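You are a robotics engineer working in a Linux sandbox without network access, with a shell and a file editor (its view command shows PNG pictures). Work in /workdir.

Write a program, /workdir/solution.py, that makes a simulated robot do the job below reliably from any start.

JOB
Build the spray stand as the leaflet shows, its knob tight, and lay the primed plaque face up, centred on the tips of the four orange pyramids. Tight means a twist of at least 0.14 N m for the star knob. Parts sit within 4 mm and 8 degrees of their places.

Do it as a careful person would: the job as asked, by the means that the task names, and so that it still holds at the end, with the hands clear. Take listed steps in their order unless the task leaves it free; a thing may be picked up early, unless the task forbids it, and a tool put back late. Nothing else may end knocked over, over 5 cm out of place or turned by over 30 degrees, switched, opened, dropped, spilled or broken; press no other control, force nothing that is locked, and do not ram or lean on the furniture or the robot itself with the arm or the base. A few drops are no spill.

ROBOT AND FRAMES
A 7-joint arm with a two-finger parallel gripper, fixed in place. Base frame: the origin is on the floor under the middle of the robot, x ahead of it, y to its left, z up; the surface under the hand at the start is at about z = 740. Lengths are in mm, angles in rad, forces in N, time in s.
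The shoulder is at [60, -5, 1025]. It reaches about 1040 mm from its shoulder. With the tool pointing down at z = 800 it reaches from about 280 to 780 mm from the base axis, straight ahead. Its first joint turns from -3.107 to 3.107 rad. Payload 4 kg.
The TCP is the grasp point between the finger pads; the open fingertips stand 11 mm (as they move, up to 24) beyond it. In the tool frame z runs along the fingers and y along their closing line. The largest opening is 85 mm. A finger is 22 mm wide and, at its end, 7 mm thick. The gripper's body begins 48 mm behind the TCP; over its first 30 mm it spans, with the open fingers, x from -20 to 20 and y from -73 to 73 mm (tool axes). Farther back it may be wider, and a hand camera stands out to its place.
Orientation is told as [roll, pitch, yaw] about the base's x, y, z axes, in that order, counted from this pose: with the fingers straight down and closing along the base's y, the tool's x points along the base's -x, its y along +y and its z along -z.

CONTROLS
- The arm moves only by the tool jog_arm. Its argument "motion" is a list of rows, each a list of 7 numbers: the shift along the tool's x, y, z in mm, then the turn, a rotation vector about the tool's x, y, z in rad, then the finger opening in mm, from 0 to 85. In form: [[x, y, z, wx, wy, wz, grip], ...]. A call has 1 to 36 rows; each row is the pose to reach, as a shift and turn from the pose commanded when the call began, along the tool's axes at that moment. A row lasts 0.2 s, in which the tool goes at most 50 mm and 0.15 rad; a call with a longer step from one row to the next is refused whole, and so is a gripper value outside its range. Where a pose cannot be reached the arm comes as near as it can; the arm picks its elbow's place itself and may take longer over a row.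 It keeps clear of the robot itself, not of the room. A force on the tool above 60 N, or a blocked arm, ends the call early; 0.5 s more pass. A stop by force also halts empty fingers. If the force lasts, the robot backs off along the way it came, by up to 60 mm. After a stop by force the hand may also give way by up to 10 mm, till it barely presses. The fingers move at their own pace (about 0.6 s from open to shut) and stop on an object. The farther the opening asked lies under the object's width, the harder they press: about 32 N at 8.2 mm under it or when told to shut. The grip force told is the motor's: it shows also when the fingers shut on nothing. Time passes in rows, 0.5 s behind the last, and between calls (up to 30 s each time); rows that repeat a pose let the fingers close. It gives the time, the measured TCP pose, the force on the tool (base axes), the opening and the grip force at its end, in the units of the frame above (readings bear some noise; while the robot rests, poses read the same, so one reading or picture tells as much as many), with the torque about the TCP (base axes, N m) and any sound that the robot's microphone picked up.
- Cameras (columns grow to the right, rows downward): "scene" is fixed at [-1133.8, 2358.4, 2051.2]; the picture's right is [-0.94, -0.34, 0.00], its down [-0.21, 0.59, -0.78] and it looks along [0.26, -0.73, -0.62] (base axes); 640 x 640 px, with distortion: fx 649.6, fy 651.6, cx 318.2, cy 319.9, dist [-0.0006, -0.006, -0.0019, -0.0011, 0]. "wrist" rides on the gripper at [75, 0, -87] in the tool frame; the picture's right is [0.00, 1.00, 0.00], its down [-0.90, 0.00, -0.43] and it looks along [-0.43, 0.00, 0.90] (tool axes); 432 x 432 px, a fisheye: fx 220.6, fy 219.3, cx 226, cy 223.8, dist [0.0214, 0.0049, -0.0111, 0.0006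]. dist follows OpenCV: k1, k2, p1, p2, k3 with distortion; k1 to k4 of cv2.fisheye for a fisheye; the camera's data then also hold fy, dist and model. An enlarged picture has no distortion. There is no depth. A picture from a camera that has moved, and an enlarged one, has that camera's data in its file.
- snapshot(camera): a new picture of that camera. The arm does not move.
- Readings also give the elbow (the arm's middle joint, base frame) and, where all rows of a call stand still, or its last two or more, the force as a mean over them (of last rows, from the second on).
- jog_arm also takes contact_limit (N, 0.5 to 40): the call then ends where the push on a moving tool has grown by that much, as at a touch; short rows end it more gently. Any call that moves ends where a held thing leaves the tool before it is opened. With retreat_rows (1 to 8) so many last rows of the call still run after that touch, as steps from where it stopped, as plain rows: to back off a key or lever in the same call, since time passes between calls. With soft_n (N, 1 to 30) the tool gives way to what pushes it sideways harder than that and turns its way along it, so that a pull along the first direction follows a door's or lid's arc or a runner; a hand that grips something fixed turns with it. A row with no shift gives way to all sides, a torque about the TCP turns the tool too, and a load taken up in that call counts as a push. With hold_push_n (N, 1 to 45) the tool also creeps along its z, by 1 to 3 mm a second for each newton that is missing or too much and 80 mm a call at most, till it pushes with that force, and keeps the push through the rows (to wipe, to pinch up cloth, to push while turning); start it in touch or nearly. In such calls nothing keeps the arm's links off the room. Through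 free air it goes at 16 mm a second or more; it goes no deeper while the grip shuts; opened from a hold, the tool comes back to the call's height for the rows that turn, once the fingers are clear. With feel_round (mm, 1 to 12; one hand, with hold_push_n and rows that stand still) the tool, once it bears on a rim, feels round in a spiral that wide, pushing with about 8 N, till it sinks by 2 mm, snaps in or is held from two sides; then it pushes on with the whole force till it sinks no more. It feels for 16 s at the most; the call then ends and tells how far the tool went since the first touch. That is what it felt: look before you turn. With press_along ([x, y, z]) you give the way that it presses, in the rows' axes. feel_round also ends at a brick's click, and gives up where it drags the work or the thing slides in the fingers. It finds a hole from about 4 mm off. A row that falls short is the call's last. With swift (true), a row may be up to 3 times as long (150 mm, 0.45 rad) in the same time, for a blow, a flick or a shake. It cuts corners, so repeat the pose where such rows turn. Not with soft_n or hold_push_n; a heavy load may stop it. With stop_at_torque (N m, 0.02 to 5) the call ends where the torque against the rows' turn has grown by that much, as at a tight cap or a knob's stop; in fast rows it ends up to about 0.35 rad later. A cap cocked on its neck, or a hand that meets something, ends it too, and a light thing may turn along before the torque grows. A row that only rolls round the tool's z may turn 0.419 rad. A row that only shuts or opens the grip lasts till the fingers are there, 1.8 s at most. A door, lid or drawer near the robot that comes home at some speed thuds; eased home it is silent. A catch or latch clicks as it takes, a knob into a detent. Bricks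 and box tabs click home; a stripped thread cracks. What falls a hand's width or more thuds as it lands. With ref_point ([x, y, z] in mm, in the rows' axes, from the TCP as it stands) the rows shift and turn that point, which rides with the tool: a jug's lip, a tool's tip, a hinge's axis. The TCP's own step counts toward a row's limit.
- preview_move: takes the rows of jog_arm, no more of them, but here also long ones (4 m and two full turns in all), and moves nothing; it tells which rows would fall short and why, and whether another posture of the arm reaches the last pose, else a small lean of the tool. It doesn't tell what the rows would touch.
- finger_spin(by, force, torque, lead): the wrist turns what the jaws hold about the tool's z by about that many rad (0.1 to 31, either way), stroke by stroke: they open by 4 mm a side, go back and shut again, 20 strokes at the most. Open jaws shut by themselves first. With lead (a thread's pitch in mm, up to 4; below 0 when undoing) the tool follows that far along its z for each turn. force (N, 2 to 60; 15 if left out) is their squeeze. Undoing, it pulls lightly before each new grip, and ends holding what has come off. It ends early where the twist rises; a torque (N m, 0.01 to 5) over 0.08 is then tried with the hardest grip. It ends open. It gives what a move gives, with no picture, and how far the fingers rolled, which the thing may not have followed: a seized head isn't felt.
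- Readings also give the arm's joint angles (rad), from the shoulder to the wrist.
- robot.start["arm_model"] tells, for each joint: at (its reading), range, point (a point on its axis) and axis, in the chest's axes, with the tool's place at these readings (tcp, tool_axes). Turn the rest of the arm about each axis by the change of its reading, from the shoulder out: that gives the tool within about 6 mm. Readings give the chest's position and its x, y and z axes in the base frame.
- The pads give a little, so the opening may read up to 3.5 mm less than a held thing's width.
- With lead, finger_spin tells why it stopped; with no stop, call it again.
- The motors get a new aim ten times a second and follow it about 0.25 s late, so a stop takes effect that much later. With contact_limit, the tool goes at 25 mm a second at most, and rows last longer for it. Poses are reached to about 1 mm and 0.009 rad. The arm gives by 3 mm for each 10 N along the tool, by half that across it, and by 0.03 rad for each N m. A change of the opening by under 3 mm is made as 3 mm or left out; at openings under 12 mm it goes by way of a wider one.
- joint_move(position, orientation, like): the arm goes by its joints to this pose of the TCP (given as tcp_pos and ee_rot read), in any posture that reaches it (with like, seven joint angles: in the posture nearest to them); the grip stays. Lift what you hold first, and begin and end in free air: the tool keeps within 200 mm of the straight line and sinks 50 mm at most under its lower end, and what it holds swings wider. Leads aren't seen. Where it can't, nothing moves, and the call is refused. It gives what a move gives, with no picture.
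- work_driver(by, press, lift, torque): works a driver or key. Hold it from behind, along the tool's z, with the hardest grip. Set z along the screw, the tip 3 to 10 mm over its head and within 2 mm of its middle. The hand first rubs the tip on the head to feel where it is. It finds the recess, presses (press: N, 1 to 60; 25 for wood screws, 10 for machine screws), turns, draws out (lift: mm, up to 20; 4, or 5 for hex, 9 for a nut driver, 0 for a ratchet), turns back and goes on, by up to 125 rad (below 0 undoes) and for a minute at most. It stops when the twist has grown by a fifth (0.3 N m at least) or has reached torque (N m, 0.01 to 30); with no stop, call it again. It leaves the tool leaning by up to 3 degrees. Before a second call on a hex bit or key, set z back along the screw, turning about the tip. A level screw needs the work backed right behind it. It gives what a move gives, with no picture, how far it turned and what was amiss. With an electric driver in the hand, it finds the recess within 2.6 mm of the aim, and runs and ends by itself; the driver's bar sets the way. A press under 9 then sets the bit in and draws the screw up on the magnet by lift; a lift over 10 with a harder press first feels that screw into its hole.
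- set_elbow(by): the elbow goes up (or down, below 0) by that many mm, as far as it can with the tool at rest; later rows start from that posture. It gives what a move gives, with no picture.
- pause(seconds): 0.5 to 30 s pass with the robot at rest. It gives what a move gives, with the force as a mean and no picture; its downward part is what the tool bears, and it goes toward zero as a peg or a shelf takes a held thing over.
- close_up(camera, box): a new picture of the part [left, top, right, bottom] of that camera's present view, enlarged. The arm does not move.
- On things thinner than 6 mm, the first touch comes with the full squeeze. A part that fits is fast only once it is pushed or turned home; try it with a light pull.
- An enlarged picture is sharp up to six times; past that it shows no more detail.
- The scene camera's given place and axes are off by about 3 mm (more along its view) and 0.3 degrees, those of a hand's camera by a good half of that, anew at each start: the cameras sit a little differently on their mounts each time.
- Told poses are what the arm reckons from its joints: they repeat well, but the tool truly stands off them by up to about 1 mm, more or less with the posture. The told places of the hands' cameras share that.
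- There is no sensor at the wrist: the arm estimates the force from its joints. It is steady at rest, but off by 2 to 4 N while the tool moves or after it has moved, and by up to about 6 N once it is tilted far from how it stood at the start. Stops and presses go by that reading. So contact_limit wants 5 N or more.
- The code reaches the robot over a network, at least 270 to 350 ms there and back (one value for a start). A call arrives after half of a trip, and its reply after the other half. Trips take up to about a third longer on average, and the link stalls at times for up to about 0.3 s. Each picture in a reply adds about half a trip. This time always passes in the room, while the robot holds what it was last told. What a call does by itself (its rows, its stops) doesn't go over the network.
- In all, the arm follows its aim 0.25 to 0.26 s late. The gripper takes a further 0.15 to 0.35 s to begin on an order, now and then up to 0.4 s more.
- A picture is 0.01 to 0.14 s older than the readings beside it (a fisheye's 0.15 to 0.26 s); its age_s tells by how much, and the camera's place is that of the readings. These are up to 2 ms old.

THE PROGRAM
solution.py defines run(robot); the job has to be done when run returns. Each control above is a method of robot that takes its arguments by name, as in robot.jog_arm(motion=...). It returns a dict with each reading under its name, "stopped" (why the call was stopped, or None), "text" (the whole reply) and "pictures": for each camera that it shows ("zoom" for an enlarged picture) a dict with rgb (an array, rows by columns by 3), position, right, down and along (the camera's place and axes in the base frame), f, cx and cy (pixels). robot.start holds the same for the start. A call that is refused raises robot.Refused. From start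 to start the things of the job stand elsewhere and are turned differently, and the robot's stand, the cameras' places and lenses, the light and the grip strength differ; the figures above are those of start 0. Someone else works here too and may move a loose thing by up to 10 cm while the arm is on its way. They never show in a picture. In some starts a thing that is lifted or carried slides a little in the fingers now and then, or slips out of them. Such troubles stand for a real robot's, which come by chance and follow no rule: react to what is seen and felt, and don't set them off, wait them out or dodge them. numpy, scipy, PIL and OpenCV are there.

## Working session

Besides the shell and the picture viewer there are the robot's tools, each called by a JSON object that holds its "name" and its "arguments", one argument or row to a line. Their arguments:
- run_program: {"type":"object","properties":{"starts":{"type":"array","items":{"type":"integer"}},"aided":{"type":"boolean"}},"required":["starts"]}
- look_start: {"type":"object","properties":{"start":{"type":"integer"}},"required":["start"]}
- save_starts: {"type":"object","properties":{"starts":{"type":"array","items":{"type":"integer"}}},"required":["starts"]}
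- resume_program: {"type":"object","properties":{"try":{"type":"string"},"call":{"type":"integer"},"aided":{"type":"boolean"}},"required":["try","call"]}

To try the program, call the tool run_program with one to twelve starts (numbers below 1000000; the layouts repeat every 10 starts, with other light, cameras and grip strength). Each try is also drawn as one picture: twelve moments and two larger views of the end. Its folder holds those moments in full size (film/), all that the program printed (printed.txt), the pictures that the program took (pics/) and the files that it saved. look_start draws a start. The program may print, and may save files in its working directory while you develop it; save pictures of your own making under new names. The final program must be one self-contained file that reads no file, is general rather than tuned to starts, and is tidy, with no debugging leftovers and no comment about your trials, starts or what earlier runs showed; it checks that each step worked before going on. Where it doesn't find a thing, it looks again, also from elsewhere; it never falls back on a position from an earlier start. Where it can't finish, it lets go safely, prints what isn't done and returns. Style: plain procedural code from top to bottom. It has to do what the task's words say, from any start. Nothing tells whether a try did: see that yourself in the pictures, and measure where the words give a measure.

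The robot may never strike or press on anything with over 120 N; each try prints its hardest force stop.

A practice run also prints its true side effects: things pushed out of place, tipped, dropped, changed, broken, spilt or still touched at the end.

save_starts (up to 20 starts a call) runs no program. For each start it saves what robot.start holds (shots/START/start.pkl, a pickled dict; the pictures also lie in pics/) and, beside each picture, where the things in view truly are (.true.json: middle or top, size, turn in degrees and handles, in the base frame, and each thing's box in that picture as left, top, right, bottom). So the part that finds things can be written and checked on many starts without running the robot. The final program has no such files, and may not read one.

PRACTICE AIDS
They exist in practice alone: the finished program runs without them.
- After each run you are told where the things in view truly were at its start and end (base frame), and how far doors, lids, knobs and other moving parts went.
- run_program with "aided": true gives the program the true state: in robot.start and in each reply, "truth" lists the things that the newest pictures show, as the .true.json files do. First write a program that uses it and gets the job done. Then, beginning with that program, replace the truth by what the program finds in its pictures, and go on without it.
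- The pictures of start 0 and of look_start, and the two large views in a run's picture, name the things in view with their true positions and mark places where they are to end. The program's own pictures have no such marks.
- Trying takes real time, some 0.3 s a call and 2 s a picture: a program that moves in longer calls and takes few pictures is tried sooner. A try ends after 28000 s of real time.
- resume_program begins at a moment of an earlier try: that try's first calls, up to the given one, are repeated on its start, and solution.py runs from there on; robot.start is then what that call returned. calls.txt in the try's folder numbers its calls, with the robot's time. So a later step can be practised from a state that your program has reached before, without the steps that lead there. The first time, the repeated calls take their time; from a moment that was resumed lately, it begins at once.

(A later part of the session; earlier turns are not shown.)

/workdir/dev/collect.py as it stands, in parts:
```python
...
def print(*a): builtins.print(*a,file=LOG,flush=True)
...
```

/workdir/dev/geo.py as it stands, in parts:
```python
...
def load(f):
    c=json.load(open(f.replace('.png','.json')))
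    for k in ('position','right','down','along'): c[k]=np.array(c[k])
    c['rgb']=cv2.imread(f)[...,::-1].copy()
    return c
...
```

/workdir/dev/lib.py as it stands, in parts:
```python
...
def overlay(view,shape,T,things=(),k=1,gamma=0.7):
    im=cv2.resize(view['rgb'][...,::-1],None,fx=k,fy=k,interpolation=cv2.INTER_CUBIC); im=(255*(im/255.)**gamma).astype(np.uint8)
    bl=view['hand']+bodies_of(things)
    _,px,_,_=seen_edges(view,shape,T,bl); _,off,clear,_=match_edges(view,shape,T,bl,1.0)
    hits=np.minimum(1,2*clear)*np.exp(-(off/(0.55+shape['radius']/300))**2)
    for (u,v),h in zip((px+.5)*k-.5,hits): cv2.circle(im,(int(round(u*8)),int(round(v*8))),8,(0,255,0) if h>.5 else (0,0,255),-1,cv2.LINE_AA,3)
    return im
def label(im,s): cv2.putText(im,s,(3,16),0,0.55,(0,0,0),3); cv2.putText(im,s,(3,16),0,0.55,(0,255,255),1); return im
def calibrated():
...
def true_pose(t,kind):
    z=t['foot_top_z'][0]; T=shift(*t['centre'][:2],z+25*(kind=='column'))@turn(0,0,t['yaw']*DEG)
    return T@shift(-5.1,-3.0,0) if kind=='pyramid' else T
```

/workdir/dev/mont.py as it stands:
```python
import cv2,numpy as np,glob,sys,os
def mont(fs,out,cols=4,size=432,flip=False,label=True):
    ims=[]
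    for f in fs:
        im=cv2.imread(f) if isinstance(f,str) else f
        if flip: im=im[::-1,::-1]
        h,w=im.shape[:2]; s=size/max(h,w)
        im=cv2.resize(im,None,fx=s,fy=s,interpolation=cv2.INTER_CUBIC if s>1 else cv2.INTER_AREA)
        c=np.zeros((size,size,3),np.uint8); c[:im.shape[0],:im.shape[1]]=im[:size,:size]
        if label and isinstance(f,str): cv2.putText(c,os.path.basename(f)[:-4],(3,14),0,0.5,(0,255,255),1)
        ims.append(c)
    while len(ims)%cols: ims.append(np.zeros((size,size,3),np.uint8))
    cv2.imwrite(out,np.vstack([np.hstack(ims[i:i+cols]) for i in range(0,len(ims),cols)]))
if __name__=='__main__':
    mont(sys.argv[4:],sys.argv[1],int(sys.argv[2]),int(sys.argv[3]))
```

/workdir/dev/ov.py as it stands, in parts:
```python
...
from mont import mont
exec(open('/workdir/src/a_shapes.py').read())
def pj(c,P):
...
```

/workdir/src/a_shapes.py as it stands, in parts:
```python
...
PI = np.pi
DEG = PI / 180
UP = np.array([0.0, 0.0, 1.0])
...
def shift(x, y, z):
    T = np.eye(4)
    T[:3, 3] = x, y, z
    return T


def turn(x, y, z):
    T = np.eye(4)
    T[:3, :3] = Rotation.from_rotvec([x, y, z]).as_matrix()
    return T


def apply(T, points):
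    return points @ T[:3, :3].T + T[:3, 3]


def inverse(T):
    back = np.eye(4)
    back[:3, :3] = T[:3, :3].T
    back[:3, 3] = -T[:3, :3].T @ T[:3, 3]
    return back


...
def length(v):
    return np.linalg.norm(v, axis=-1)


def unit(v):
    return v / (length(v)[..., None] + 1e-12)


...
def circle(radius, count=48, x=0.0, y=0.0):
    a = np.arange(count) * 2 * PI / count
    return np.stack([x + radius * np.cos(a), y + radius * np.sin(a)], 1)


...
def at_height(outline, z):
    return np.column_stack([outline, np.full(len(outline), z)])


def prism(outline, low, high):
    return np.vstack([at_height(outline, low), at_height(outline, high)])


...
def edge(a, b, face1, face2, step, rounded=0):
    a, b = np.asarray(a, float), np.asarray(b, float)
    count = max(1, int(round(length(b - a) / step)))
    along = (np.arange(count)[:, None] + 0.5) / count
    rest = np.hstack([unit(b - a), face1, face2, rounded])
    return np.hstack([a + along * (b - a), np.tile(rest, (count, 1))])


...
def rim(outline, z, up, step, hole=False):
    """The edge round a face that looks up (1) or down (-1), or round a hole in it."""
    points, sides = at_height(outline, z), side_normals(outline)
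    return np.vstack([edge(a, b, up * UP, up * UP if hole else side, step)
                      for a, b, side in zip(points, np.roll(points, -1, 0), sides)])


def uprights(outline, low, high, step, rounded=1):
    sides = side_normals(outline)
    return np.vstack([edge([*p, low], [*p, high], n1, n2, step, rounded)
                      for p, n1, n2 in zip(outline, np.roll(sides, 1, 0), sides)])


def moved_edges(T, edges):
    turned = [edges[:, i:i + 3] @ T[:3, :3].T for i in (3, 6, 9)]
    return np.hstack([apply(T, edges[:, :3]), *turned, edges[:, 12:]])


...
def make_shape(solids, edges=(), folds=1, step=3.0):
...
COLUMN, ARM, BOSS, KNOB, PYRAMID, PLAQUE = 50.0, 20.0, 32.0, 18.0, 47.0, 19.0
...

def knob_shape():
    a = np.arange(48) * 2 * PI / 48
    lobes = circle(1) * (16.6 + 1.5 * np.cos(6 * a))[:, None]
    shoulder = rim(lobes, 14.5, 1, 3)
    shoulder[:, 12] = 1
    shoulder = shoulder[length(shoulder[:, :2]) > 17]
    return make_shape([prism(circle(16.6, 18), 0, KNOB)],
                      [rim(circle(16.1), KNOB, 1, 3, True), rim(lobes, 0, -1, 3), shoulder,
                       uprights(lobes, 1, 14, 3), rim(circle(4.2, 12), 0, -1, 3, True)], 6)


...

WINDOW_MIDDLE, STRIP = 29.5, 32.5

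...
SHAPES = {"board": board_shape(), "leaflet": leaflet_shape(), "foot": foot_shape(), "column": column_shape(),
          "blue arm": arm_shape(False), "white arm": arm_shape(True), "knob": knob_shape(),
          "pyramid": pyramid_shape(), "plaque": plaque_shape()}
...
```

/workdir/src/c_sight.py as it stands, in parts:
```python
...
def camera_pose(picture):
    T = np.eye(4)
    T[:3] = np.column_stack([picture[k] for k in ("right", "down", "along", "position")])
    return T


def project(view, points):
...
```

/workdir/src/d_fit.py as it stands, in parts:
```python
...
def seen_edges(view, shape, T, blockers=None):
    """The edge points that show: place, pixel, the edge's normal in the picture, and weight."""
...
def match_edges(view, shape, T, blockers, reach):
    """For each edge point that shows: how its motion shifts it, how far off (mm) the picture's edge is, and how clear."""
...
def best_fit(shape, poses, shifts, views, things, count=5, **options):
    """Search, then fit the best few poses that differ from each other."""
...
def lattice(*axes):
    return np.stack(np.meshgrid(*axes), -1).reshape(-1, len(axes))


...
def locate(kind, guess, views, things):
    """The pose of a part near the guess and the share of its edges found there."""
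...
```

View /workdir/pics/a.png

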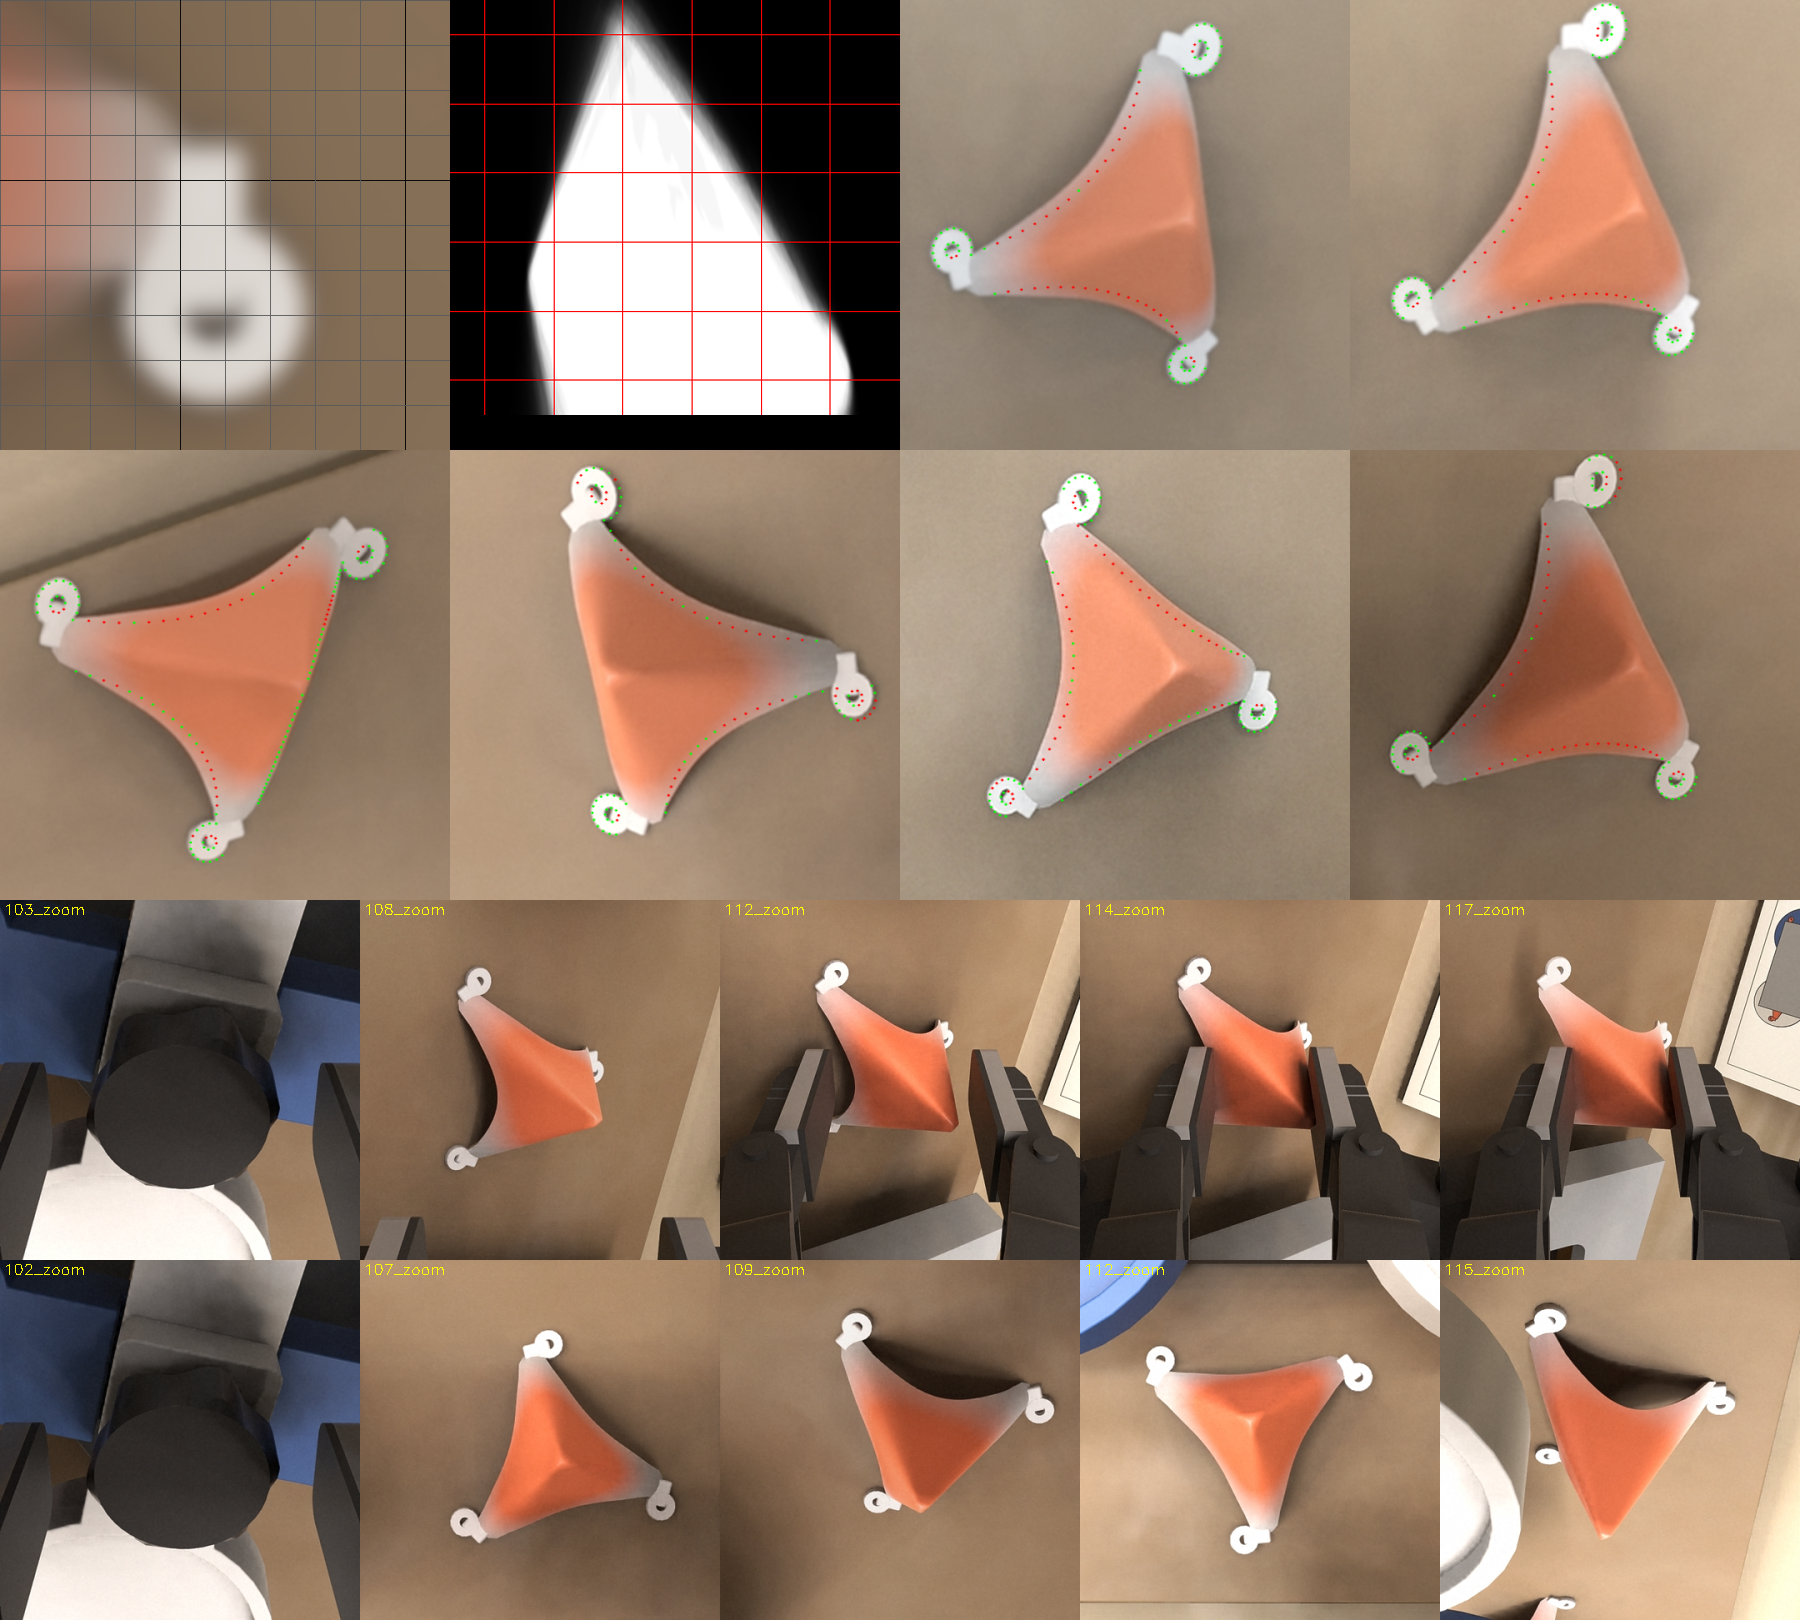

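```bash
cd /workdir; python3 - <<'E'
s=open('src/a_shapes.py').read()
a=s.index('def knob_shape'); b=s.index('WINDOW_MIDDLE, STRIP')
s=s[:a]+'''def knob_shape(p=(16.6, 1.5, 5.0, 16.0, 16.1, 12.0)):
    lobes = circle(1) * (p[0] + p[1] * np.cos(np.arange(48) * PI / 4))[:, None]
    shoulder = rim(lobes, p[3], 1, 3)[length(lobes) > 17.5]
    shoulder[:, 12] = 1
    return make_shape([prism(circle(16.3, 18), 5, KNOB), prism(circle(12, 12), 0, 5)],
                      [rim(circle(p[4], 36), KNOB, 1, 3, True), rim(lobes, p[2], -1, 3), shoulder,
                       uprights(lobes, 6, 15, 3), rim(circle(p[5], 24), 0, -1, 4), rim(circle(4.2, 12), 0, -1, 3, True)], 6)


def pyramid_shape(p=(30.3, 1.8, 28.9, 4.2, 1.0, 0.6, 47.0, 13.6, 3.6, 0.0, 23.5, 16.0, 13.0, 0.0, 31.55, -6.0, 4.05, 2.0)):
    """Three legs with a ring at each foot; one ridge runs along x. The faces are cut out in arches."""
    thirds = [turn(0, 0, 2 * PI * k / 3) for k in range(3)]
    toe = np.array([[p[2], -p[3]], [p[0], -p[1]], [p[0], p[1]], [p[2], p[3]]])
    base = np.vstack([apply(T, at_height(toe, 1.0)) for T in thirds])
    tip = np.vstack([apply(T, at_height(np.array([[p[4], -p[5]], [p[4] + .2, -.2], [p[4] + .2, .2], [p[4], p[5]]]), p[6])) for T in thirds])
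    faces = unit(np.cross(np.roll(base, -1, 0) - base, tip - base))
    edges = [edge(b + 0.08 * (t - b), t, n1, n2, 2.2, 1)
             for b, t, n1, n2 in zip(base, tip, np.roll(faces, 1, 0), faces)]
    s = np.linspace(-1, 1, 25)
    arch = np.column_stack([-p[7] - p[8] * s ** 2 - p[9] * s ** 4, 21.0 * s, p[11] - p[12] * s ** 2 - p[13] * s ** 4])
    leg = [edge(a, b, faces[7], faces[7], 4) for a, b in zip(arch, arch[1:])]
    ring = circle(p[16], 18, p[14], p[15])
    leg += [rim(ring, p[17], 1, 2, True)[(ring[:, 1] < -3.5) | (ring[:, 0] > 34)], rim(circle(1.5, 6, p[14], p[15]), p[17], 1, 2, True),
            edge([33.1, -1.5, p[17]], [33.1, 1.3, p[17]], UP, UP, 1.4), edge([32.8, 1.6, p[17]], [30.4, 1.6, p[17]], UP, UP, 1.2)]
    edges += [moved_edges(T, np.vstack(leg)) for T in thirds]
    feet = [apply(T, prism(ring[::3], 0, 1.5)) for T in thirds]
    top = apply(turn(0, 0, 0), np.vstack([apply(T, arch[::4]) for T in thirds]))
    solids = [np.vstack([top[length(top[:, :2]) < 21], tip])]
    solids += [apply(T, np.vstack([at_height(toe, 1.0), apply(thirds[1], arch[[20]]), apply(thirds[2], arch[[4]]), [[18, 0, 20], [14, -7, 20], [14, 7, 20]]])) for T in thirds]
    shape = make_shape([np.vstack([base, tip])] + feet, edges, 3)
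    shape["middle"] = np.array([0, 0, 20.0])
    return shape


'''+s[b:]
open('src/a_shapes.py','w').write(s)
E
cat > dev/opt_shape.py <<'E'
exec(open('/workdir/dev/lib.py').read())
import inspect, geo
def optimise(make,items,iters=6,sig=1.0):
    p=np.array(inspect.signature(make).parameters['p'].default,float); p0=p.copy()
    for it in range(iters):
        sh=make(p); E=sh['edges'][:,:3]; dE=[]
        for i in range(len(p)):
            q=p.copy(); q[i]+=1e-3; e=make(q)['edges'][:,:3]; dE.append((e-E)/1e-3 if len(e)==len(E) else 0*E)
        dE=np.array(dE); tree=cKDTree(E); H=np.eye(len(p))/sig**2; b=(p0-p)/sig**2; Q=[]; reach=max(.7,2-.4*it)
        for I in items:
            I['T'],q,_=fit(sh,I['T'],I['views'],loose=I['loose'],axes=I.get('axes',np.eye(4)),reaches=(reach,reach,1),prior=I.setdefault('T0',I['T'])); Q.append(q); I['q']=q; T=I['T']
            A=[];L=[];O=[];W=[]
            for v in I['views']:
                pts=seen_edges(v,sh,T,v['hand'])[0]; lev,off,cl,w=match_edges(v,sh,T,v['hand'],reach)
                if not len(pts): continue
                idx=tree.query(apply(inverse(T),pts))[1]
                A.append(np.einsum('pnk,nk->np',dE[:,idx],lev[:,:3]@T[:3,:3])); L.append(lev); O.append(off); W.append(I.get('w',1)*w*cl**2/(1+(off/(.4*reach))**2))
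            A,L,O,W=map(np.concatenate,(A,L,O,W)); St=np.kron(np.eye(2),I.get('axes',np.eye(4))[:3,:3].T)/I['loose'][:,None]
            K=np.linalg.inv((L.T*W)@L+St.T@St); C=(A.T*W)@L
            H+=(A.T*W)@A-C@K@C.T; b+=A.T@(W*O)-C@K@(L.T@(W*O))
        p+=np.linalg.solve(H,b); print(it,'q %.3f min %.2f'%(np.mean(Q),min(Q)))
    print(tuple(p.round(2).tolist())); print(np.sqrt(np.diag(np.linalg.inv(H)))); return make(p)
def old(f):
    c=geo.load(f); c['pose']=camera_pose(c); c['hand']=[]; return c
if __name__=='__main__':
    D=calibrated(); kind=sys.argv[1]; items=[]
    for d in D:
        for c in d['close']:
            if c['kind']!=kind: continue
            if c['truth']['tilt']: items.append(dict(views=c['views'],T=locate(kind,c['guess'],c['views'],[])[0],loose=FREE,w=3))
            else: items.append(dict(views=c['views'],T=true_pose(c['truth'],kind),loose=np.array([1,1,.1,2e-4,2e-4,.02])))
    if kind=='pyramid':
        for f in ('007_start1/pics/109','007_start1/pics/115','009_start1/pics/108'):
            v=old(f'runs/{f}_zoom.png'); u=np.argwhere((v['rgb'][...,0].astype(int)-v['rgb'][...,1])>70).mean(0)[::-1]
            P=geo.onz(v,*u,778); sh=SHAPES[kind]; a=np.arange(-15,16,1.)
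            T,q,_=best_fit(sh,[shift(P[0],P[1],755)@turn(0,0,y*DEG) for y in range(0,120,4)],lattice(a,a,[0]),[v],[],3,loose=np.array([9,9,.5,2e-4,2e-4,1])); print(f,q)
            items.append(dict(views=[v],T=T,loose=np.array([3,3,.5,2e-4,2e-4,.1]),w=10))
    sh=optimise({'pyramid':pyramid_shape,'knob':knob_shape}[kind],items)
    ims=[]
    for I in items[-3:]+sorted(items,key=lambda I:I['q'])[:5]:
        v=I['views'][0]; im=overlay(v,sh,I['T'],k=2); u=(project(v,apply(I['T'],sh['middle']))*2).astype(int); h=330 if kind=='pyramid' else 220
        ims.append(label(im[max(0,u[1]-h):u[1]+h,max(0,u[0]-h):u[0]+h].copy(),'%.2f'%I['q']))
    mont(ims,f'pics/{kind}.png',4,450)
E
python3 dev/opt_shape.py pyramid; python3 dev/opt_shape.py knob; python3 -c "
import cv2,numpy as np
cv2.imwrite('/workdir/pics/a.png',np.vstack([cv2.imread('/workdir/pics/pyramid.png'),cv2.imread('/workdir/pics/knob.png')[450:]]))"
```

```text
007_start1/pics/109 0.8300880125808039
007_start1/pics/115 0.8017222262158021
009_start1/pics/108 0.8202290409998096
0 q 0.852 min 0.80
1 q 0.873 min 0.82
2 q 0.873 min 0.82
3 q 0.872 min 0.82
4 q 0.871 min 0.82
5 q 0.871 min 0.82
(29.85, 1.66, 28.37, 4.95, 1.08, 0.51, 47.18, 13.55, 5.04, -1.68, 23.5, 15.98, 12.42, -0.45, 31.59, -5.81, 4.02, 1.96)
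[0.31 0.92 0.32 0.33 0.54 0.22 0.85 0.03 0.19 0.22 1.   0.12 0.51 0.59 0.02 0.04 0.02 0.08]
0 q 0.804 min 0.74
1 q 0.813 min 0.75
2 q 0.803 min 0.74
3 q 0.815 min 0.74
4 q 0.817 min 0.75
5 q 0.817 min 0.75
(16.49, 1.45, 4.8, 16.81, 16.13, 11.46)
[0.09 0.1  0.22 0.21 0.04 0.31]
```

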